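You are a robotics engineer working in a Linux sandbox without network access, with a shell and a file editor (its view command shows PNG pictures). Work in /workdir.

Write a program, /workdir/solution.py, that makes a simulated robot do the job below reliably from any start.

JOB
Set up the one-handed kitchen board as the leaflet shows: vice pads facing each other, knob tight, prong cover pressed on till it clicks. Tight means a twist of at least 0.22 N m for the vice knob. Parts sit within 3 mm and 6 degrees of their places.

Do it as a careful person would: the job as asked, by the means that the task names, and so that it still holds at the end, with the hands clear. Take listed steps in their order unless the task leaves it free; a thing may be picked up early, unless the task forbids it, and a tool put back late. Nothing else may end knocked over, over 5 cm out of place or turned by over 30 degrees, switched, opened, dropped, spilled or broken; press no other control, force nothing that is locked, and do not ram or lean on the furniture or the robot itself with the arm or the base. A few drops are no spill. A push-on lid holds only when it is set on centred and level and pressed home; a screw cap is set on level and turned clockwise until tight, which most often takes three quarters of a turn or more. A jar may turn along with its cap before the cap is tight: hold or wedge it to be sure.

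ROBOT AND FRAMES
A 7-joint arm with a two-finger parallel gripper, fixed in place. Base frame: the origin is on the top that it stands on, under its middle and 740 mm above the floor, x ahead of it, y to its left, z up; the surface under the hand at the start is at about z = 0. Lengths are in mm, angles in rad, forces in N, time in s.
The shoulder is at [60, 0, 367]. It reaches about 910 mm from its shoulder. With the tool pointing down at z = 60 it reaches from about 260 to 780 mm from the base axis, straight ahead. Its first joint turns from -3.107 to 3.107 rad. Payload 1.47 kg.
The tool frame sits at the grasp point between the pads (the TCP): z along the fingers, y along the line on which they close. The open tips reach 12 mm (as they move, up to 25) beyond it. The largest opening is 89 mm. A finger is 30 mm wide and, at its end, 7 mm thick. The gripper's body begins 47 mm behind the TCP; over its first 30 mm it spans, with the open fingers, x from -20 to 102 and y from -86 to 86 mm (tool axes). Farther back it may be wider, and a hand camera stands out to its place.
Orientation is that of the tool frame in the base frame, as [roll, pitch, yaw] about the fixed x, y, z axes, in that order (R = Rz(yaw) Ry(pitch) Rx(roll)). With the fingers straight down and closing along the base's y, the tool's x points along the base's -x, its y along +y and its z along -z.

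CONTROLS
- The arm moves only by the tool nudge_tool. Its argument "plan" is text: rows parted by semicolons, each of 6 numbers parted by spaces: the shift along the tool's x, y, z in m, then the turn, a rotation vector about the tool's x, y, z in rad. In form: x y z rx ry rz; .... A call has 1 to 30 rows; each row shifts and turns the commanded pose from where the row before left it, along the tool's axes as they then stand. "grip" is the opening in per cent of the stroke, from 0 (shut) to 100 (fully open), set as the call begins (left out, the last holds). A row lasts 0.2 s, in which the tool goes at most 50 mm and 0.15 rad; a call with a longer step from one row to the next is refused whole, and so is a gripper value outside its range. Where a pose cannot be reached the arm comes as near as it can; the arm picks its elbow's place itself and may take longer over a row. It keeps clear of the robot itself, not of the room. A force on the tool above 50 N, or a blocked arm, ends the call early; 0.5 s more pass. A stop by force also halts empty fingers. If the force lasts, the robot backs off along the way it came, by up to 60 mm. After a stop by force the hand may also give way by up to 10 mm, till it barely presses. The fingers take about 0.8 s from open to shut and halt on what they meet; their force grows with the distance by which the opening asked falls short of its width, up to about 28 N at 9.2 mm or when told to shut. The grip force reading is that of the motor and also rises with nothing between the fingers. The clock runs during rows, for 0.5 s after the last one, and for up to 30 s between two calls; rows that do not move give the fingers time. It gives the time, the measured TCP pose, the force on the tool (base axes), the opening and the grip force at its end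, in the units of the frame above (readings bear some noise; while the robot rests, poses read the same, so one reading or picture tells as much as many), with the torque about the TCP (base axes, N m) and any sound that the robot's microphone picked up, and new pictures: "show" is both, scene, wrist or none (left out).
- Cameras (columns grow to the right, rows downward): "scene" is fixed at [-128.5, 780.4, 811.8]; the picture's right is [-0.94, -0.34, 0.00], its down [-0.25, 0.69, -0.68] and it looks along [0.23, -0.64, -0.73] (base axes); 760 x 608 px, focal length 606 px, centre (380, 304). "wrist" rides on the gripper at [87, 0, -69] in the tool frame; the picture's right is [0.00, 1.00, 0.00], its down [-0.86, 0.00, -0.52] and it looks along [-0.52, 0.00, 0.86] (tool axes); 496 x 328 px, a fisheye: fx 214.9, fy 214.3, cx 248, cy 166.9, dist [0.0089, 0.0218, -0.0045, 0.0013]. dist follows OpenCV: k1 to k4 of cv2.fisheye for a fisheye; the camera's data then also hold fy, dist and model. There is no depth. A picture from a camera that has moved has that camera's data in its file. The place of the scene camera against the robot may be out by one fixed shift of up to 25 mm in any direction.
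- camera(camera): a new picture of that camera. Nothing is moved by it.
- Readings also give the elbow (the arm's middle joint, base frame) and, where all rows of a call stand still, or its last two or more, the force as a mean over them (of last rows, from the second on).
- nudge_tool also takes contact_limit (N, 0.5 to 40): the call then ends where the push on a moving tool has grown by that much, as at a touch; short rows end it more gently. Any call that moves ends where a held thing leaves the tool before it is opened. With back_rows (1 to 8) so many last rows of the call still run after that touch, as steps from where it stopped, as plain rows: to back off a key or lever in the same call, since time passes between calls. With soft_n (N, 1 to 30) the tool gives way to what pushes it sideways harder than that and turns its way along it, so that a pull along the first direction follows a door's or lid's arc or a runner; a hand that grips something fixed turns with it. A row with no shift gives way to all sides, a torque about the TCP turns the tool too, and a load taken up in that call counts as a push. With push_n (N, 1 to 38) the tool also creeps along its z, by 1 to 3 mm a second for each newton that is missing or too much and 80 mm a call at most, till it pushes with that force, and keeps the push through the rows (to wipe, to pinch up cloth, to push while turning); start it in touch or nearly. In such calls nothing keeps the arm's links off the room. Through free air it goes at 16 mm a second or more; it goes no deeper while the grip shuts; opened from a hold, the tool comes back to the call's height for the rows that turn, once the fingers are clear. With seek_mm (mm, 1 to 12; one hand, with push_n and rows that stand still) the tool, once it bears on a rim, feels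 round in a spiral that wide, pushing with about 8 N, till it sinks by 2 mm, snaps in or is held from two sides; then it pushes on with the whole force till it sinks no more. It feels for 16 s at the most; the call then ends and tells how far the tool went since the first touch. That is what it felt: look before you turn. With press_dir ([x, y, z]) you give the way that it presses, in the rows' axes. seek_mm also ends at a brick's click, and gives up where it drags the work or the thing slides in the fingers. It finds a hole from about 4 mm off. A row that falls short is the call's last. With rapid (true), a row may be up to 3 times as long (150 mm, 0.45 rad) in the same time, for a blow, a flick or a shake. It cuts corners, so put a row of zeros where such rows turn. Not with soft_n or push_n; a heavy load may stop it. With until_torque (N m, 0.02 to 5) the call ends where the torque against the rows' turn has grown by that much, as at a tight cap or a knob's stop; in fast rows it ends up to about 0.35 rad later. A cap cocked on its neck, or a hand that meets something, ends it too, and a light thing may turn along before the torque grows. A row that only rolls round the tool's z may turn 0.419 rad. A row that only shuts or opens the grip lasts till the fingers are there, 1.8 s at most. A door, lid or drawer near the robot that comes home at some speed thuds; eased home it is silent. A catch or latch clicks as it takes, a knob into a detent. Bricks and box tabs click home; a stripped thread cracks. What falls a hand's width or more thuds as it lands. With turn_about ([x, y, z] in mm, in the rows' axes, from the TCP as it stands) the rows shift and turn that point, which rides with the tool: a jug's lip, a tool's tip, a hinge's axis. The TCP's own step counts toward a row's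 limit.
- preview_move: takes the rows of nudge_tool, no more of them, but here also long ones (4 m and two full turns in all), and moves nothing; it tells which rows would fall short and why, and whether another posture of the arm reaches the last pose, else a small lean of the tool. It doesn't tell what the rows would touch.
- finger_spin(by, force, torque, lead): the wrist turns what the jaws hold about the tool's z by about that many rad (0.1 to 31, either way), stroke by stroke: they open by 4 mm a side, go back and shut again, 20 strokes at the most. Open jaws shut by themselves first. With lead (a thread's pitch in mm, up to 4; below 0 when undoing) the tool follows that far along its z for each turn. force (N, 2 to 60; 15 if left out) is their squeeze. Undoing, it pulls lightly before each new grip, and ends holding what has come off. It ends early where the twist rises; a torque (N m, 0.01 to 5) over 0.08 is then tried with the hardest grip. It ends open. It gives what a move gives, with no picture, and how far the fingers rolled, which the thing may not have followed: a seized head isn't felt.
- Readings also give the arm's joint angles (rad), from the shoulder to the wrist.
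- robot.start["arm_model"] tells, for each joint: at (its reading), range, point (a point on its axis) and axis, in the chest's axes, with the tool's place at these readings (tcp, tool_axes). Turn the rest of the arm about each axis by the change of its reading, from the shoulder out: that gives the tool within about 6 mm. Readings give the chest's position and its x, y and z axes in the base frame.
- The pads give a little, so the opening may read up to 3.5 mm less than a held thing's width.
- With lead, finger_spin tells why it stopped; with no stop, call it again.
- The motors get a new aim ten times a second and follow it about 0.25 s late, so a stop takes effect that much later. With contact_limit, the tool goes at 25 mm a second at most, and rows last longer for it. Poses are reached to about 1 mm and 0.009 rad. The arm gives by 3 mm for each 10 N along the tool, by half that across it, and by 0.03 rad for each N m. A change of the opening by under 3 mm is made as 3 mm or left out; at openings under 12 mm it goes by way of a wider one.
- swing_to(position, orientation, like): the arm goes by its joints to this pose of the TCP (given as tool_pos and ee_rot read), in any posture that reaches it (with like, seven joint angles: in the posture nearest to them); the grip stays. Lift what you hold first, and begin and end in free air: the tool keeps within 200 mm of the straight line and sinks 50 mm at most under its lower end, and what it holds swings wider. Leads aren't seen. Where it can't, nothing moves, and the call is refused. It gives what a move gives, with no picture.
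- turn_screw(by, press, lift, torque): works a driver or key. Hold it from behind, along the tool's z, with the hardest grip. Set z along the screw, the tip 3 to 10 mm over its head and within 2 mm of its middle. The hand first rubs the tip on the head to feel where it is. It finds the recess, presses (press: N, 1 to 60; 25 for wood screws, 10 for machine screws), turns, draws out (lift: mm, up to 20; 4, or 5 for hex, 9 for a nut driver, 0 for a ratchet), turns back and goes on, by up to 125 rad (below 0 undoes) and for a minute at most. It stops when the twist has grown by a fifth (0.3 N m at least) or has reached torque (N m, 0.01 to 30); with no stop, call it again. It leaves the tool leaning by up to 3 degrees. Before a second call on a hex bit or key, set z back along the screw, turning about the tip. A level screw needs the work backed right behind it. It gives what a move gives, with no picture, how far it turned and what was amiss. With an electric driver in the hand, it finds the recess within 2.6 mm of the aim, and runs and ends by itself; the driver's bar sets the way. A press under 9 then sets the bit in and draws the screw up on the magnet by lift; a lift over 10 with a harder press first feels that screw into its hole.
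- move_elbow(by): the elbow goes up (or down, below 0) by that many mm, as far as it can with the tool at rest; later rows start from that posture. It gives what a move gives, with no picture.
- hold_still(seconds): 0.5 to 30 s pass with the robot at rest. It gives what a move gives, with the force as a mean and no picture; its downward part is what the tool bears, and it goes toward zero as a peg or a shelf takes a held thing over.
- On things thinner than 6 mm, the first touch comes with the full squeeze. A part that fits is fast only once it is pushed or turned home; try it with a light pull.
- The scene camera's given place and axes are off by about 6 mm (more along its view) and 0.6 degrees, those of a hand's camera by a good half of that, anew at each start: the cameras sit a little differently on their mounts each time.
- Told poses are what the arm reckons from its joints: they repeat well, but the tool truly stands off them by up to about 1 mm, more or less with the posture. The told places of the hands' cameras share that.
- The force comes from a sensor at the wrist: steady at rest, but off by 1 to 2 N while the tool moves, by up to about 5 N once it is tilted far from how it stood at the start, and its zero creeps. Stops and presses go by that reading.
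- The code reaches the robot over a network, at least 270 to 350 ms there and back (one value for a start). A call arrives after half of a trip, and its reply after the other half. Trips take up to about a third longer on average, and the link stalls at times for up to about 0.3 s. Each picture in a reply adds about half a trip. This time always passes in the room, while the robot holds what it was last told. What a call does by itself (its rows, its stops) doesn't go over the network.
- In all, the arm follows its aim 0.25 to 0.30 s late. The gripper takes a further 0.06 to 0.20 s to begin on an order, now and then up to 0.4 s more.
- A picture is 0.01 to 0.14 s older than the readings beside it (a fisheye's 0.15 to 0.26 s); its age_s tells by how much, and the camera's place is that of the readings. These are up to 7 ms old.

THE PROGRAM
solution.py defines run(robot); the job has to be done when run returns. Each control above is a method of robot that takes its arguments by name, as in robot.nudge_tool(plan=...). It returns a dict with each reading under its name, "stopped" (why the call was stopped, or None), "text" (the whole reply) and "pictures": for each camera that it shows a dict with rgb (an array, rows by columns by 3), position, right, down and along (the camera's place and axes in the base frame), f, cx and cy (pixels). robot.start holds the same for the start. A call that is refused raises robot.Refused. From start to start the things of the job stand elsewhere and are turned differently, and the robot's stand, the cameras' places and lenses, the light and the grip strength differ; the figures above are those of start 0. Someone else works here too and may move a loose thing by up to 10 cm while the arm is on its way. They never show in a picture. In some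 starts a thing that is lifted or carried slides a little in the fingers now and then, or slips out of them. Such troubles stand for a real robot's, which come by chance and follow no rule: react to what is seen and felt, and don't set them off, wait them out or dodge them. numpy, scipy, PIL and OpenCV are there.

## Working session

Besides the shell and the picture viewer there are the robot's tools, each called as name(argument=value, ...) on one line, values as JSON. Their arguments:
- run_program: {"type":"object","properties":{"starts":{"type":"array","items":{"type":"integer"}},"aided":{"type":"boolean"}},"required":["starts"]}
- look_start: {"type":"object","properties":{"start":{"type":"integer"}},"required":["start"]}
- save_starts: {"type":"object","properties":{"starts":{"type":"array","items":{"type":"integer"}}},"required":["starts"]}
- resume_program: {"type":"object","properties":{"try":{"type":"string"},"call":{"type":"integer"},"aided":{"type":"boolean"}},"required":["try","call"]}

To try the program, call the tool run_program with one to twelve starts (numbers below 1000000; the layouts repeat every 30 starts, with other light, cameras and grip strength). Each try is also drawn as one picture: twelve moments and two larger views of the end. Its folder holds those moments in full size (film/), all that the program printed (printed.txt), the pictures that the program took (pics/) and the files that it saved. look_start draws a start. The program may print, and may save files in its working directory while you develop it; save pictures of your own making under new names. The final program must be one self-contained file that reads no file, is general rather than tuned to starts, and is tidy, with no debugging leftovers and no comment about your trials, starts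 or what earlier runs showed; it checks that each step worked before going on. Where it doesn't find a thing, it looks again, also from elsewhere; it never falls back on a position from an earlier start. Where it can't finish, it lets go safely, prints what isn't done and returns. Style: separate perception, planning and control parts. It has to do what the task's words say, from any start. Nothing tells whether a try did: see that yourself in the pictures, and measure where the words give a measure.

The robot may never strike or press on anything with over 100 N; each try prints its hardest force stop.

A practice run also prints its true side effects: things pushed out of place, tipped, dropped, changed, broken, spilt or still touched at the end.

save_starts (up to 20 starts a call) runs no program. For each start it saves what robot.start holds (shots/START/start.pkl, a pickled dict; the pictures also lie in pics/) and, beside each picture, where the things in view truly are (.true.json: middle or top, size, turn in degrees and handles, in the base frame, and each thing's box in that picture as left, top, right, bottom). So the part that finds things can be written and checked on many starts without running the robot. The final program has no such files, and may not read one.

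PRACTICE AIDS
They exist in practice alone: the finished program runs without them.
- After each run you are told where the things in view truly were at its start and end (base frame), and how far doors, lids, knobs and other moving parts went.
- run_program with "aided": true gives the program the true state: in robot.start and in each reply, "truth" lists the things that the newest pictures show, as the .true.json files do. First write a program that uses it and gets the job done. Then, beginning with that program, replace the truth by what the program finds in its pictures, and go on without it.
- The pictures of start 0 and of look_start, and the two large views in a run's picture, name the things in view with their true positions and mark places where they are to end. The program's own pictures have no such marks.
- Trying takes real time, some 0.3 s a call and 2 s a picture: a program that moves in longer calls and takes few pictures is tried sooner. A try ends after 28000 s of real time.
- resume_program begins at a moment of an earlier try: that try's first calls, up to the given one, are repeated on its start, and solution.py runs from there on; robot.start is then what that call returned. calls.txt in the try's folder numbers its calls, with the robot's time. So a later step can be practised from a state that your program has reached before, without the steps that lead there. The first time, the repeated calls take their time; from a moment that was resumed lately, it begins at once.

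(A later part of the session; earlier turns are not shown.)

```bash
cd /workdir && cat src/e_world.py
```

```text
# =============================================================================
# Perception: what lies where
# =============================================================================

FLAT = np.array([20, 20, 0.3, 0.002, 0.002, 0.3])
LOOSE = np.array([20, 20, 4, 0.1, 0.1, 0.3])


class Thing:
    """A part or a block. Once it is fitted, seat is its pose on the board."""

    def __init__(self, kind, pose, score=0.0):
        self.kind, self.pose, self.score, self.seat = kind, pose, score, None

    @property
    def solids(self):
        return placed(self.kind.solids, self.pose)

    @property
    def middle(self):
        return self.kind.middle(self.pose)


def nearest_views(views, point, count, occluders=()):
    """The views that show a point best."""
    around = point + np.array([(0, 0, 0), (15, 0, 0), (-15, 0, 0), (0, 15, 0), (0, -15, 0)])
    merit = np.array([view.sees(around, occluders).mean() * view.scale(point) for view in views])
    return [views[k] for k in np.argsort(-merit)[:count] if merit[k] > 0]


def gather(places, radius):
    """Means of the groups of places that lie close together, the largest group first."""
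    places, groups = np.array(places).reshape(-1, 3), []
    while len(places):
        near = np.linalg.norm(places[:, None] - places, axis=-1) < radius
        group = near[near.sum(1).argmax()]
        groups.append(places[group].mean(0))
        places = places[~group]
    return groups


class World:
    """The board, the leaflet and the loose things as they were last seen."""

    def __init__(self):
        self.calibration = Calibration()
        self.board = self.leaflet = None
        self.things = []

    def of_kind(self, kind):
        return [thing for thing in self.things if thing.kind is kind]

    def missing(self):
        return [kind for kind, count in KIT.items() if len(self.of_kind(kind)) < count]

    def backdrop(self):
        leaflet = [] if self.leaflet is None else placed(LEAFLET_BODY, self.leaflet)
        return leaflet + [WALL.moved(self.board)]

    def solids(self, without=()):
        """Everything that stands in the hand's way."""
        things = [s for thing in self.things if thing not in without for s in thing.solids]
        return things + placed(BOARD_BODY, self.board) + self.backdrop()

    def occluders(self, without=()):
        things = [s for thing in self.things if thing not in without for s in thing.solids if s.colour != 'air']
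        return things + self.backdrop()

    def support(self, places):
        """The height of the table, board or block under places."""
        height = np.zeros(places.shape[:-1])
        blocks = [thing.solids[0] for thing in self.things if not thing.kind.grips]
        for solid in blocks + [BOARD_BODY[0].moved(self.board)]:
            over = solid.distance(places * (1, 1, 0) + solid.pose[2, 3] * UP) < 0
            height = np.where(over, solid.reach(UP), height)
        return height

    def in_work_area(self, places):
        return WORK_AREA.moved(self.board).distance(places) < 0

    def set_board(self, pose):
        self.board = pose
        for thing in self.things:
            if thing.seat is not None:
                thing.pose = pose @ thing.seat

    # ---- board and leaflet

    def find_board(self, views):
        """Search the views for a white rectangle of the board's size with the board's holes."""
        rng = np.random.default_rng(2)
        centre = np.array([250, 0, BOARD_TOP])
        matcher = Matcher(BOARD_OUTLINE, views, centre, [], span=2000)
        n = 2500
        radius, bearing = rng.uniform(130, 650, n), rng.uniform(-2.2, 1.7, n)
        poses = frame(np.stack([60 + radius * np.cos(bearing), radius * np.sin(bearing), np.full(n, BOARD_TOP)], 1),
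                      about(UP, rng.uniform(0, PI, n)))
        scores, best = matcher.scores(poses), (0.0, None)
        for _ in range(4):
            top = poses[scores.argmax()]
            group = np.linalg.norm(poses[:, :3, 3] - top[:3, 3], axis=1) < 110
            pose, _ = matcher.search(poses[group], np.array([25, 25, 0, 0, 0, 0.2]), rounds=7, keep=6)
            scores[group] = -np.inf
            near = nearest_views(views, pose[:3, 3], 5)
            for turned in pose @ frame(axes=about(UP, [0, PI])) if near else ():
                fitted, quality = fit_edges(BOARD_MARKS, turned, FLAT, near, reaches=(8, 5, 3, 2))
                best = max(best, (quality, fitted), key=lambda entry: entry[0])
            if best[0] > 0.7:
                break
        if best[0] > 0.5:
            self.set_board(best[1])
        return best[0] > 0.5

    def balance_colours(self, views):
        """Set the camera's colour gains so that the board is white."""
        spots = carry(self.board, np.array([(x, y, 0.0) for x in (-120, -50, 0, 90) for y in (-30, 10, 95)]))
        colours = np.concatenate([sample(v.rgb, v.project(spots[v.sees(spots)])) for v in views])
        white = np.median(colours / colours.mean(1, keepdims=True), 0)
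        self.calibration.gains = (self.calibration.gains / white).astype(np.float32)
        for view in views:
            view.develop()

    def track_board(self, views, held=(), reaches=(6, 3, 2, 1.5)):
        """Fit the board anew to close views; False where it is not found near its last place."""
        occluders = self.occluders() + list(held)
        pose, quality = fit_edges(BOARD_MARKS, self.board, (10, 10, 0.2, 0.001, 0.001, 0.05), views, occluders, reaches)
        if quality > 0.7:
            self.set_board(pose)
        return quality > 0.7

    def find_leaflet(self, views):
        """Search behind the board for the leaflet's lower edge and sides."""
        rng = np.random.default_rng(3)
        guess = self.board @ frame((0, 150, -BOARD_TOP)) if self.leaflet is None else self.leaflet
        views = nearest_views(views, guess[:3, 3], 6)
        matcher = Matcher(LEAFLET_OUTLINE, views, guess[:3, 3], [BOARD_SLAB.moved(self.board)], span=450)
        steps = rng.uniform(-1, 1, (400, 3)) * (130, 60, 0.2)
        poses = guess @ frame(steps * (1, 1, 0), about(UP, steps[:, 2]))
        pose, _ = matcher.search(poses, np.array([15, 15, 0, 0, 0, 0.04]), rounds=6)
        found = matcher.agreement(pose)[0] > 0.3
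        if found or self.leaflet is None:
            self.leaflet = pose if found else guess
        return found

    # ---- loose things

    def colour_spots(self, colour, views):
        """Places in the work area at which the views show blobs of a colour that no known thing explains."""
        known = [s.grown(4) for s in self.occluders() if s.colour in (colour, None)]
        largest = max(kind.radius for kind in KIT if kind.colour == colour)
        places = []
        for view in views:
            _, _, stats, centroids = cv2.connectedComponentsWithStats((view.evidence(colour) > 0).astype(np.uint8))
            pixels, areas = centroids[1:], stats[1:, cv2.CC_STAT_AREA]
            spots = view.onto_level(pixels, 20.0)
            spots = view.onto_level(pixels, 20.0 + self.support(spots))
            areas = areas / view.scale(spots) ** 2
            places += list(spots[(areas > largest ** 2 / 25) & (areas < 4 * largest ** 2) & self.in_work_area(spots)
                                 & view.sees(spots, known, 0.5)])
        return gather(places, 0.6 * largest)

    def dark_spots(self, views, count=3):
        """The places that look most like a dark round thing."""
        x, y = np.meshgrid(spread(WORK_AREA.half[0], 4), spread(WORK_AREA.half[1], 4))
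        places = carry(self.board @ WORK_AREA.pose, np.stack([x.ravel(), y.ravel(), 0 * x.ravel()], 1))
        places[:, 2] = self.support(places) + 22
        known = self.occluders()
        places = places[clearance(known + STAND + placed(BOARD_MARKS[-1:], shifted(self.board, 22 * UP)), places, 20) > 12]
        ring = about(UP, np.arange(12) * PI / 6)[:, :, 0]
        total, weight = np.zeros(len(places)), np.full(len(places), 0.1)
        for view in views:
            seen = np.nonzero(view.inside(view.project(places), 8) & (view.scale(places) > 0.27))[0]
            seen = seen[view.sees(places[seen], known, 6)]
            grey = np.log(view.value + 0.03)
            shades = [sample(grey, view.project(places[seen, None] + r * ring)) for r in (12, 15, 18, 26)]
            contrast = np.sort(np.minimum(shades[3] - np.minimum.reduce(shades[:3]), 0.4), 1)[:, 1:6].mean(1)
            dark = sample(view.value, view.project(places[seen])) < 0.5 * np.percentile(view.value, 97)
            total[seen] += np.where(dark, contrast, -0.2) * view.scale(places[seen]) ** 2
            weight[seen] += view.scale(places[seen]) ** 2
        merit, spots = total / weight, []
        while len(spots) < count and merit.max() > 0.02:
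            spots.append(places[merit.argmax()])
            merit[np.linalg.norm(places - spots[-1], axis=1) < 35] = 0
        return spots

    def identify(self, kinds, place, views, without=()):
        """The thing, of one of the kinds and lying in any way, that best explains the views at a place."""
        occluders = self.occluders(without) + [BOARD_SLAB.moved(self.board)]
        views = nearest_views(views, place, 4, occluders)
        spots = place + np.array([(0, 0, 0), (12, 0, 0), (-12, 0, 0), (0, 12, 0), (0, -12, 0)])
        best = None
        for kind, height in itertools.product(kinds, np.unique(self.support(spots).round())):
            matcher = Matcher(kind, views, np.r_[place[:2], height + 18], occluders)
            for rank, up in enumerate(kind.rests):
                upright = kind.round and abs(up[2]) > 0.99
                scatter = np.array([1, 1, 0, 0, 0, 0 if upright else 0.02])
                headings = np.zeros(1) if upright else np.arange(36) * PI / 18
                poses = kind.resting(up, np.r_[place[:2], height], headings)
                pose, score = matcher.search(poses, scatter * 0.25 * max(kind.radius, 35), keep=8, brood=10)
                if not upright:
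                    body = pose @ kind.solids[0].pose
                    turned = nudged(body, PI * np.r_[0, 0, 0, UP]) @ inverse(kind.solids[0].pose)
                    pose, score = max((matcher.search(p[None], scatter * 1.5, rounds=3, keep=3) for p in (pose, turned)),
                                      key=lambda entry: entry[1])
                score -= abs(score) * 0.02 * rank
                if best is None or score > best.score:
                    best = Thing(kind, pose, score)
                    best.agreement, best.pixels = matcher.agreement(pose)
        return best

    def detect(self, views):
        """Add the missing things that the views show."""
        for colour in dict.fromkeys(kind.colour for kind in self.missing()):
            spots = self.dark_spots(views) if colour == 'black' else self.colour_spots(colour, views)[:8]
            kinds = [kind for kind in self.missing() if kind.colour == colour]
            found = [self.identify(kinds, spot, views) for spot in spots]
            found = [t for t in found if t.agreement > (0.1 if colour == 'black' else 0.4) and t.pixels > 40]
            if colour != 'black':
                found.sort(key=lambda thing: -thing.agreement)
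            for thing in found:
                others = [s for t in self.things for s in t.solids]
                if thing.kind in self.missing() and (clearance(others, carry(thing.pose, thing.kind.points)) < 1).mean() < 0.2:
                    self.things.append(thing)

    def refine(self, thing, views):
        """Fit a loose thing closely to views from several sides; gives the share of its outline that fits."""
        kind, occluders = thing.kind, self.occluders([thing]) + [BOARD_SLAB.moved(self.board)]
        centred = placed(kind.solids, frame(-kind.centre))
        prior = thing.pose @ frame(kind.centre)
        flat, quality = fit_edges(centred, prior, FLAT, views, occluders)
        if len(views) > 1:
            free, free_quality = fit_edges(centred, prior, LOOSE, views, occluders)
            if free_quality > quality + 0.08:
                flat, quality = free, free_quality
        thing.pose = flat @ frame(-kind.centre)
        return quality
```

```bash
cd /workdir && cat src/f_motion.py src/h_arm.py; echo ------; cat dv.py data.py t2.py dev_collect.py
```

```text
# =============================================================================
# Planning: postures and paths
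# =============================================================================

TABLE = box((-2000, 2000), (-2000, 2000), (-200, 0))
FOREARM_BALLS = np.array([(0, 0, 0, 90), (-60, 0, 50, 75), (-77, 0, 130, 60), (-77, 0, 210, 55), (-77, 0, 280, 60)])
WRIST_BALLS = np.array([(0, 0, 0, 62), (-76, 0, 0, 52), (-76, 0, 60, 50)])


def hand_cloud(opening):
    """Points on the hand's surface, closer together on the fingers."""
    solids = hand_solids(opening)
    return np.concatenate([s.cloud(10 if s.pose[2, 3] > -40 else 30) for s in solids])


def arm_clearance(q, obstacles):
    """Least distance of the arm's links from the obstacles and from its own stand."""
    elbow, wrist, _ = link_frames(q)
    centres = np.concatenate([carry(elbow, FOREARM_BALLS[:, :3]), carry(wrist, WRIST_BALLS[:, :3])], -2)
    radii = np.r_[FOREARM_BALLS[:, 3], WRIST_BALLS[:, 3]]
    return (clearance(obstacles + STAND + [TABLE], centres, 140) - radii).min(-1)


def posture_cost(q, obstacles):
    """Low for an upright arm that is far from its joint limits; infinite for one that cannot be used."""
    cost = np.full(q.shape[:-1], np.inf)
    slack = np.minimum(q - JOINT_LOW, JOINT_HIGH - q)
    usable = (slack.min(-1) > 0.04) & (q[..., 3] > 0.5) & (q[..., 1] < 1.6) & (q[..., 5] > -1.35) & (q[..., 5] < 2.3)
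    if usable.any():
        q, slack = q[usable], slack[usable]
        elbow, wrist, _ = link_frames(q)
        gap = arm_clearance(q, obstacles)
        value = (4 * elbow[:, 2, 1] ** 2 + 0.3 * q[:, 2] ** 2 + 0.12 * np.abs(q[:, 4]) ** 3
                 + 12 * (np.maximum(0.35 - slack, 0) ** 2).sum(-1) + 6 * np.maximum(0.85 - q[:, 3], 0) ** 2
                 + (np.maximum(25 - gap, 0) / 25) ** 2)
        cost[usable] = np.where((gap > 0) & (elbow[:, 2, 3] > np.minimum(wrist[:, 2, 3], 450)), value, np.inf)
    return cost


def best_postures(tools, obstacles, near=None, pull=1.0):
    """The cheapest posture and its cost for each tool pose, drawn towards the postures near."""
    last = np.tile(np.linspace(-2.95, 2.95, 40), (len(tools), 1))
    rows = np.arange(len(tools))
    for width in (0.15, 0.03, None):
        q = solve_arm(tools, last)
        cost = posture_cost(q, obstacles)
        if near is not None:
            cost = cost + pull * np.nan_to_num(((q - np.asarray(near)[..., None, :]) ** 2).sum(-1))
        pick = cost.argmin(1)
        if width is None:
            return q[rows, pick], cost[rows, pick]
        last = last[rows, pick % last.shape[1], None] + np.linspace(-width, width, 7)


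def between(a, b, step):
    """Postures from a (left out) to b, no joint moving by more than its step."""
    n = max(1, int(np.ceil((np.abs(b - a) / step).max())))
    return a + np.outer(np.arange(1, n + 1) / n, b - a)


def plan_path(start, goal, cloud, obstacles, margin=22.0):
    """Postures that lead the hand (cloud, in the tool frame) clear of everything, or None."""
    solids = obstacles + STAND + [TABLE]

    def gaps(q):
        tools = tool_pose(q)
        hand = clearance(solids, carry(tools, cloud), margin + 1).min(-1)
        return np.minimum(hand, arm_clearance(q, obstacles) + 10), tools[:, :3, 3]

    end_gaps, ends = gaps(np.array([start, goal]))

    def clear(q):
        gap, places = gaps(q)
        away = np.linalg.norm(places[:, None] - ends, axis=-1)
        return (gap >= np.minimum(margin, (end_gaps - 3 + 0.15 * away).min(-1))).all()

    rng = np.random.default_rng(0)
    n = 500
    vias = start + np.stack([rng.uniform(0, 0.4, n), rng.uniform(0.6, 1, n)], 1)[..., None] * (goal - start)
    bend = rng.normal(size=(n, 1, 2)) * 0.7 + rng.normal(size=(n, 2, 2)) * 0.5
    bend *= rng.uniform(0.05, 0.8, (n, 1, 1))
    bend[0] = 0
    vias[..., 1] += bend[..., 0]
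    vias[..., 3] += bend[..., 1]
    vias[..., 5] -= bend.sum(-1) * np.cos(vias[..., 4])
    routes = np.concatenate([np.tile(start, (n, 1, 1)), vias, np.tile(goal, (n, 1, 1))], 1)
    routes = routes[((vias > JOINT_LOW + 0.03) & (vias < JOINT_HIGH - 0.03)).all((1, 2)) | (np.arange(n) == 0)]
    lengths = np.linalg.norm(np.diff(routes, axis=1)[..., :6], axis=-1).sum(1)
    for route in routes[np.argsort(lengths)]:
        legs = list(zip(route, route[1:]))
        if clear(route[1:3]) and all(clear(between(a, b, 0.05)) for a, b in legs):
            return [goal] if np.ptp(lengths) and np.array_equal(route, routes[0]) else list(route[1:])
    return None


def aim_camera(eye, heading, lean):
    """Tool pose with its camera at eye, on the side of the heading, and the fingers leaning that way."""
    axes = about(UP, heading) @ about(EY, -lean) @ np.diag([1.0, -1.0, -1.0])
    return frame(eye - axes @ CAMERA_IN_TOOL, axes)


# =============================================================================
# Control: the arm
# =============================================================================

class Setback(Exception):
    """A move did not go as planned; the step looks again and starts anew."""


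class Arm:
    """The robot's controls in terms of poses in the base frame."""

    STILL = np.zeros(6)
    SWING_STEP = np.array([0.9, 0.6, 0.7, 0.6, 0.8, 0.7, 1.6])

    def __init__(self, robot):
        self.robot = robot
        self.take(robot.start)

    def take(self, reply):
        self.reply = reply
        self.pose = frame(reply['tool_pos'], Rotation.from_euler('xyz', reply['ee_rot']).as_matrix())
        self.joints = np.array(reply['joint angles'], float)
        self.force = np.array(reply.get('mean force', reply['ft_force']), float)
        self.moment = np.array(reply['moment'], float)
        self.opening = float(np.clip(reply['grip_width'], 0, FULL_OPENING))

    def said(self, *words):
        return any(word in self.reply['text'] for word in words)

    @property
    def cut_short(self):
        return bool(self.reply.get('stopped')) or self.said('stopped in', 'out of reach')

    def rows_to(self, target, step, turn=0.12):
        """Rows for a straight move from the present pose."""
        change = offset(target, self.pose)
        n = int(max(1, np.ceil(np.linalg.norm(change[:3]) / step), np.ceil(np.linalg.norm(change[3:]) / turn)))
        axes = nudged(self.pose, np.outer(np.arange(n) / n, change))[:, :3, :3]
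        return list(np.hstack([change[:3] @ axes / 1000, change[3:] @ axes]) / n)

    @staticmethod
    def text(rows):
        return ';'.join(' '.join('%.6f' % value for value in row) for row in rows)

    def run(self, rows, **options):
        """Run rows; False where they were cut short."""
        for first in range(0, len(rows), 30):
            self.take(self.robot.nudge_tool(plan=self.text(rows[first:first + 30]), **options))
            if self.cut_short:
                return False
        return True

    def line(self, target, step=20.0, **options):
        return self.run(self.rows_to(target, step), **options)

    def can_reach(self, target):
        return 'fall short' not in self.robot.preview_move(plan=self.text(self.rows_to(target, 10)[:30]))['text']

    def grip(self, opening):
        self.run([self.STILL], grip=float(np.clip(100 * opening / 89, 0, 100)))

    def swing(self, q, splits=2):
        pose = tool_pose(q)
        try:
            self.take(self.robot.swing_to(position=pose[:3, 3].tolist(), like=q.tolist(),
                                          orientation=Rotation.from_matrix(pose[:3, :3]).as_euler('xyz').tolist()))
        except self.robot.Refused:
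            if not splits:
                raise Setback('the arm refused a swing') from None
            self.swing((self.joints + q) / 2, splits - 1)
            self.swing(q, splits - 1)
        if np.linalg.norm(self.pose[:3, 3] - pose[:3, 3]) > 8:
            raise Setback('a swing ended early')

    def follow(self, path):
        for corner in path:
            for q in between(self.joints, corner, self.SWING_STEP):
                self.swing(q)

    def picture(self):
        self.run([self.STILL], show='wrist')
        return self.reply['pictures']['wrist']


------
import glob,time,sys
for f in sorted(glob.glob('/workdir/src/*.py')): exec(compile(open(f).read(),f,'exec'))
from data import *
from util import L
np.set_printoptions(suppress=True,precision=3,linewidth=200)
def mkview(r,cal): return View(r['pictures']['wrist'],frame(r['tool_pos'],Rotation.from_euler('xyz',r['ee_rot']).as_matrix()),min(r['grip_width'],88.7),cal)
def tboard(T):
    B=[t for t in T if 'board' in t['name']][0]; return frame((*B['centre'][:2],28),about(UP,np.radians(B['yaw'])))
def draw(view,items,s=3,crop=None,occ=(),reach=2,wire=()):
    im=np.clip(view.rgb[...,::-1]*255,0,255).astype(np.uint8); im=cv2.resize(im,None,fx=s,fy=s,interpolation=cv2.INTER_CUBIC)
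    for solids in items:
        e=Edges(solids,view,occ,reach)
        for p,w,m in zip(view.project(e.points),e.weights,e.misses):
            cv2.circle(im,tuple(((p+.5)*s-.5).round().astype(int).tolist()),1,(0,255,0) if w>.3 and abs(m)<.6 else (255,0,255) if w>.3 else (255,255,0),-1)
    for so in wire:
        for p in view.project(so.edges(2/view.scale(so.pose[:3,3]),view.eye)[0]): cv2.circle(im,tuple(((p+.5)*s-.5).round().astype(int).tolist()),0,(0,255,255),-1)
    if crop is not None:
        c=((view.project(np.array(crop[0],float))+.5)*s).astype(int); h=crop[1]
        im=cv2.copyMakeBorder(im,h,h,h,h,0); c=np.clip(c,0,[496*s,328*s]); im=im[c[1]:c[1]+2*h,c[0]:c[0]+2*h]
    return im
def sheet(ims,n,name='v/a.png'):
    ims=list(ims)+[ims[0]*0]*(-len(ims)%n); cv2.imwrite(name,np.vstack([np.hstack(ims[k:k+n]) for k in range(0,len(ims),n)]))
import glob,pickle,numpy as np
DS={int(p.split('start')[1].split('/')[0]):p for p in sorted(glob.glob('/workdir/runs/01[456]_start*/views.pkl'))}
def load(i): return pickle.load(open(DS[i],'rb'))
from dv import *
def terr(th,T):
    c=[t for t in T if t['name']==th.kind.name]
    P=carry(th.pose,th.kind.cloud); lo,hi=th.kind.cloud.min(0),th.kind.cloud.max(0); m=carry(th.pose,((lo+hi)/2)[None])[0]
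    if not c: return m*0+99,None
    t=min(c,key=lambda t:np.linalg.norm(m-t['centre'])); return m-t['centre'],t
if __name__=='__main__':
  for i in ([int(a) for a in sys.argv[1:]] or sorted(DS)):
    V,T=load(i); w=World(); sv=[mkview(r,w.calibration) for r in V if r['tag']=='survey']; bv=[mkview(r,w.calibration) for r in V if r['tag']=='board']
    t=time.time(); ok=w.find_board(sv); t1=time.time()-t
    if not ok: print(i,'NO BOARD'); continue
    w.balance_colours(sv+bv); lf=w.find_leaflet(sv)
    Lt=[t for t in T if 'leaflet' in t['name']][0]; le=carry(inverse(w.leaflet),np.array([Lt['centre']]))[0][:2]
    B,q=calibrate(w.board,bv+nearest_views(sv,w.board[:3,3],4),[]); w.set_board(B)
    t=time.time(); w.detect(sv+bv); t2=time.time()-t; out=[]
    for th in w.things:
        e,tt=terr(th,T); up=th.pose[2,:3]; tilt=np.degrees(np.arccos(np.clip(up[2],-1,1)))
        if np.linalg.norm(e)>5 or abs(tilt-(tt['tilt'] if tt else 0))>10 or th.agreement<.5: out.append('%s %s up%s a%.2f'%(th.kind.name,e.round(),up.round(1),th.agreement))
    print(i,'B',offset(w.board,tboard(T))[:2].round(1),'L',lf,le.round(),round(np.degrees(np.arctan2(w.leaflet[1,0],w.leaflet[0,0]))-Lt['yaw']),'t %.1f %.1f'%(t1,t2),'missing',[k.name for k in w.missing()],out)
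import pickle
def truth_solids(T):
    out=[]
    for t in T.values():
        P=frame((*t['centre'][:2],0),about(UP,np.radians(t['yaw']))); sx,sy,sz=t['size']
        if 'leaflet' in t['name']:
            out.append(Solid(frame((0,-sy/2,0),about(EX,-0.47))@frame((0,100,150)),(sx/2,100,150)).moved(P))
    return out
def run(robot):
    arm=Arm(robot); views=[]; T={}
    def shot(tag):
        arm.picture(); r=dict(arm.reply); r['tag']=tag; views.append(r)
        for t in r.get('truth',[]): T[t['name'],tuple(np.round(np.array(t['centre'])/20))]=t
    def go(pose,obst,q=None):
        if q is None:
            q,c=best_postures(pose[None],obst); q=q[0]
            if not np.isfinite(c[0]): print('no posture'); return False
        path=plan_path(arm.joints,q,hand_cloud(88),obst)
        if path is None: print('no path'); return False
        arm.follow(path); return True
    arm.line(shifted(arm.pose,(0,0,max(0,380-arm.pose[2,3]))),40)
    low=[box((-2000,2000),(-2000,2000),(0,275))]
    az=np.radians(np.linspace(95,-125,11))
    if arm.pose[1,3]<0: az=az[::-1]
    for i,a in enumerate(az):
        go(aim_camera(np.array([60+480*np.cos(a),480*np.sin(a),520]),a,(0.55,0.1)[i%2]),low); shot('survey')
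    B=([t for t in T.values() if 'board' in t['name']]+[dict(centre=[240,40,26])])[0]
    obst=truth_solids(T)+[box((-2000,2000),(-2000,2000),(0,70))]
    c=np.array(B['centre'][:2])-(60,0); r=np.linalg.norm(c); a=np.arctan2(c[1],c[0]); c=c/r*max(r,250)+(60,0)
    for z,ks in ((200,(-2.4,-.8,.8,2.4)),(150,(2.4,.8,-.8,-2.4))):
        for k in ks:
            if go(frame((*c,z),about(UP,a+k)@np.diag([1.,-1,-1])),obst): shot('board')
    pickle.dump((views,list(T.values())),open('views.pkl','wb')); print('t',arm.reply['t'],len(T))
```

View /workdir/start0/pics/000_scene.png

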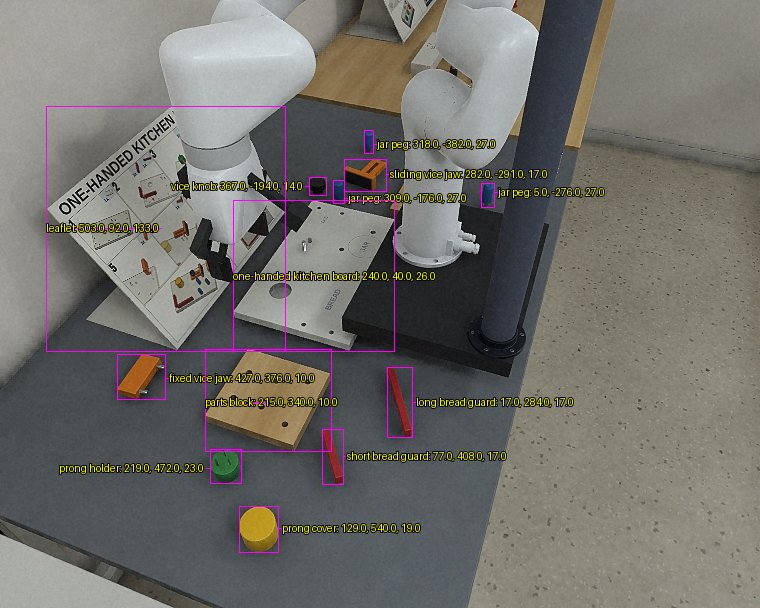

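```bash
cd /workdir && cat t3.py util.py; cat tab.py; ls runs runs/007_start7 shots/0 v; cat start0/pics/000_scene.json | head -c 1500
```

```text
from dv import *
cal=Calibration()
R={n:[L(f'runs/007_start7/{n}{k}.pkl') for k in ['0','1','2','3','h0','h1']] for n in ['LG','FJ','PH','PC','SJ','K','P']}
S={n:[mkview(r,cal) for r in R[n]] for n in R}
side={n:mkview(L(f'runs/008_start7/{n}.pkl'),cal) for n in ['LG','PH','P','P2','K','B0','B1','B2']}
B0=frame((290,40,28),about(UP,-PI/2))
B,q=calibrate(B0,[side[k] for k in('B0','B1','B2')]+S['K'][:4]+[mkview(L('runs/010_start7/LG0.pkl'),cal)],[]); print(q,offset(B,B0),offset(cal.mount,np.eye(4)))
w=World(); w.calibration=cal; w.board=B; w.balance_colours([side['B0'],side['B1']]); [v.develop() for n in S for v in S[n]]; [v.develop() for v in side.values()]
M={'LG':(LONG_GUARD,lambda p:[box((-p[0],p[0]),(-p[1],p[1]),(p[2],p[3]),'red',1.5)],[60,6,0,20]),
'PH':(HOLDER,lambda p:[cylinder(p[0],(p[1],p[2]),'green',fillet=1)],[40,0,26]),
'PC':(COVER,lambda p:[cylinder(p[0],(p[1],p[2]),'yellow',fillet=.5)],[48,0,37]),
'FJ':(FIXED_JAW,lambda p:[box((-p[0],p[0]),(p[1],p[2]),(0,p[3]),'orange',1.5)],[38,-8,8,34]),
'SJ':(SLIDING_JAW,lambda p:[box((p[0],p[1]),(-p[2],p[2]),(0,p[3]),'orange'),box((p[1],47.5),(-p[4],p[4]),(0,p[5]),'orange',1.5),box((47.5,50.5),(-p[6],p[6]),(p[7],p[8]),'black')],[-50.5,31.5,17,12,38,34,35,3,32]),
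'K':(KNOB,lambda p:[cylinder(p[0],(p[1],p[2]-.1),'black'),cylinder(p[3],(0,p[1]),'black'),cylinder(p[0],(p[2]-.1,p[2]),'sheen')],[35,13,27,22]),
'P':(PEG,lambda p:[cylinder(p[0],(p[1],p[2]),'blue'),cylinder(p[3],(p[2],p[4]),'blue')],[22,0,36,14,40])}
ims=[]
for n,(kind,f,p) in M.items():
    p=np.array(p,float); vs=S[n][:4]+([side[n]] if n in side else [])
    t=min([t for t in R[n][0]['truth'] if t['name']==kind.name],key=lambda t:np.linalg.norm(np.array(t['centre'])-R[n][0]['tool_pos']))
    m=Matcher(kind,vs,np.array(t['centre']),[]); P,_=m.search(kind.resting(kind.rests[n=='FJ' and 1 or 0]*(-1 if n=='FJ' else 1)*(1 if n!='FJ' else -1) if n!='FJ' else -EY,np.r_[t['centre'][:2],0],np.arange(72)*PI/36),np.array([4,4,0,0,0,.05]))
    for it in range(5):
        P,q=fit_edges(f(p),P,FLAT*[1,1,.1,1,1,1],vs,reaches=(4,2) if it==0 else (2,))
        A=[];y=[];W=[]
        for v in vs:
            so=placed(f(p),P); e=Edges(so,v,[],3 if it<2 else 2); own=np.argmin([abs(s.distance(e.points))+(s.colour!=e.colours)*9 for s in so],0); o=unit(e.gradients); g=np.linalg.norm(e.gradients,axis=1)
            r=lambda pp:np.array([s.reach(o) for s in placed(f(pp),P)])[own,np.arange(len(o))]
            A.append(np.c_[np.array([(r(p+d)-r(p))*g*100 for d in np.eye(len(p))*.01]).T,e.slopes(P[:3,3])[:,[0,1,5]]]); y.append(e.misses); W.append(e.weights)
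        p+=robust_step(np.vstack(A),np.concatenate(y),np.concatenate(W),np.zeros(len(p)+3),np.r_[np.ones(len(p))*3,5,5,.05],.5)[:len(p)]
    print(n,p.round(1),'q %.2f'%q,P[:3,3].round(1),t['centre'])
    ims+=[draw(v,[placed(f(p),P)],3,(kind.middle(P),150),wire=placed([s for s in kind.solids if s.colour in('steel','air')],P)) for v in (vs[0],vs[-1])]
sheet(ims,5)
import numpy as np, cv2, pickle, json
def proj(c,P):
    P=np.asarray(P,float)-c['position']
    x,y,z=P@c['right'],P@c['down'],P@c['along']
    if c.get('model')=='fisheye':
        r=np.hypot(x,y); th=np.arctan2(r,z); k=c['dist']; t2=th*th
        d=th*(1+t2*(k[0]+t2*(k[1]+t2*(k[2]+t2*k[3]))))/np.maximum(r,1e-9)
        return np.stack([c['cx']+c['f']*x*d,c['cy']+c['fy']*y*d],-1)
    return np.stack([c['cx']+c['f']*x/z,c['cy']+c['f']*y/z],-1)
def rect(c,o,u,v,w,h,s=1.0,interp=cv2.INTER_CUBIC):
    i,j=np.meshgrid(np.arange(int(w*s))/s,np.arange(int(h*s))/s)
    P=np.asarray(o,float)+i[...,None]*np.asarray(u,float)+j[...,None]*np.asarray(v,float)
    m=proj(c,P).astype(np.float32)
    return cv2.remap(c['rgb'],m[...,0],m[...,1],interp)[...,::-1].copy()
def grid(im,s,step,x0,y0,dx=1,dy=1,col=(0,255,255)):
    o=im.copy()
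    for k in range(0,int(im.shape[1]/s)+1,step):
        cv2.line(o,(int(k*s),0),(int(k*s),im.shape[0]),col,1)
    for k in range(0,int(im.shape[0]/s)+1,step):
        cv2.line(o,(0,int(k*s)),(im.shape[1],int(k*s)),col,1)
    o=cv2.addWeighted(o,.3,im,.7,0)
    for k in range(0,int(im.shape[1]/s)+1,step): cv2.putText(o,str(x0+dx*k),(int(k*s)+2,12),0,.35,col)
    for k in range(0,int(im.shape[0]/s)+1,step): cv2.putText(o,str(y0+dy*k),(2,int(k*s)+12),0,.35,col)
    return o
def L(p): return pickle.load(open(p,'rb'))
import json,glob,pickle
import numpy as np, cv2
short={'long bread guard':'LG','short bread guard':'SG','prong holder':'PH','fixed vice jaw':'FJ','sliding vice jaw':'SJ','jar peg':'P','prong cover':'PC','vice knob':'K','parts block':'blk','one-handed kitchen board':'B','leaflet':'L'}
col={'LG':(0,0,255),'SG':(0,0,180),'PH':(0,160,0),'FJ':(0,128,255),'SJ':(0,100,200),'P':(255,0,0),'PC':(0,220,220),'K':(0,0,0),'blk':(100,150,200),'B':(128,128,128),'L':(200,0,200)}
tiles=[]
for i in range(30):
    t=json.load(open(f'shots/{i}/pics/000_scene.true.json'))['things']
    t2=json.load(open(f'shots/{i}/pics/000_wrist.true.json'))['things']
    s=pickle.load(open(f'shots/{i}/start.pkl','rb'))
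    seen=set(); out=[]
    im=np.full((300,480,3),255,np.uint8)
    P=lambda p:(int(240-p[1]/3.6),int(240-p[0]/3.6))
    cv2.circle(im,P((0,0)),int(780/3.6),(200,200,200));cv2.circle(im,P((0,0)),int(260/3.6),(200,200,200));cv2.circle(im,P((0,0)),int(65/3.6),(0,0,0))
    for x in t+t2:
        k=(x['name'],tuple(x['centre']))
        if k in seen: continue
        seen.add(k)
        n=short.get(x['name'],x['name'])
        c=x['centre']
        out.append(f"{n}({c[0]:.0f},{c[1]:.0f},{x['yaw']:.0f}"+(f" T{x['tilt']} z{x['foot_top_z']}" if x['tilt'] or x['foot_top_z'][0]!=0 else '').replace(' T90 z[0.0, 19.0]','')+")")
        a=np.radians(x['yaw']); u=np.array([np.cos(a),np.sin(a)]); v=np.array([-u[1],u[0]])
        sx,sy=x['size'][:2]
        if x['tilt']>80: sy=x['size'][2]
        pts=np.array([P(np.array(c[:2])+u*sx/2*a+v*sy/2*b) for a,b in[(1,1),(1,-1),(-1,-1),(-1,1)]])
        cv2.polylines(im,[pts],True,col.get(n,(0,0,0)),1 if n in('L','B','blk') else 2)
    cv2.drawMarker(im,P(s['tool_pos']),(0,0,0))
    cv2.putText(im,str(i),(5,25),0,0.9,(0,0,0),2); cv2.rectangle(im,(0,0),(479,299),(0,0,0))
    tiles.append(im)
    print(i,'tcp',[round(a) for a in s['tool_pos']],' '.join(out))
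for k in range(2):
    cv2.imwrite(f'v/lay{k}.png',np.vstack([np.hstack(tiles[15*k+3*r:15*k+3*r+3]) for r in range(5)]))
runs:
002_start1
004_start0
005_start0
006_start0
007_start7
008_start7
009_start7
010_start7
011_start7
012_start7
013_start7
014_start2
014_start3
015_start0
015_start10
015_start13
015_start16
015_start17
015_start18
015_start19
015_start20
015_start4
015_start5
015_start6
015_start9
016_start0
016_start10
016_start12
016_start16
016_start21
016_start22
016_start29
016_start9

runs/007_start7:
FJ0.pkl
FJ1.pkl
FJ2.pkl
FJ3.pkl
FJh0.pkl
FJh1.pkl
K0.pkl
K1.pkl
K2.pkl
K3.pkl
Kh0.pkl
Kh1.pkl
LG0.pkl
LG1.pkl
LG2.pkl
LG3.pkl
LGh0.pkl
LGh1.pkl
P0.pkl
P1.pkl
P2.pkl
P3.pkl
PC0.pkl
PC1.pkl
PC2.pkl
PC3.pkl
PCh0.pkl
PCh1.pkl
PH0.pkl
PH1.pkl
PH2.pkl
PH3.pkl
PHh0.pkl
PHh1.pkl
Ph0.pkl
Ph1.pkl
SJ0.pkl
SJ1.pkl
SJ2.pkl
SJ3.pkl
SJh0.pkl
SJh1.pkl
calls.txt
film
film.png
pics
printed.txt
solution.py

shots/0:
pics
start.pkl

v:
a.png
b.png
lay0.png
lay1.png
layouts.txt
sc0.png
sc1.png
sc2.png
sc3.png
sc4.png
{"position": [-128.5, 780.4, 811.8], "right": [-0.9398, -0.3416, 0.0], "down": [-0.249, 0.6851, -0.6846], "along": [0.2339, -0.6434, -0.7289], "f": 606.3, "cx": 380.0, "cy": 304.0, "age_s": 0.073}
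```

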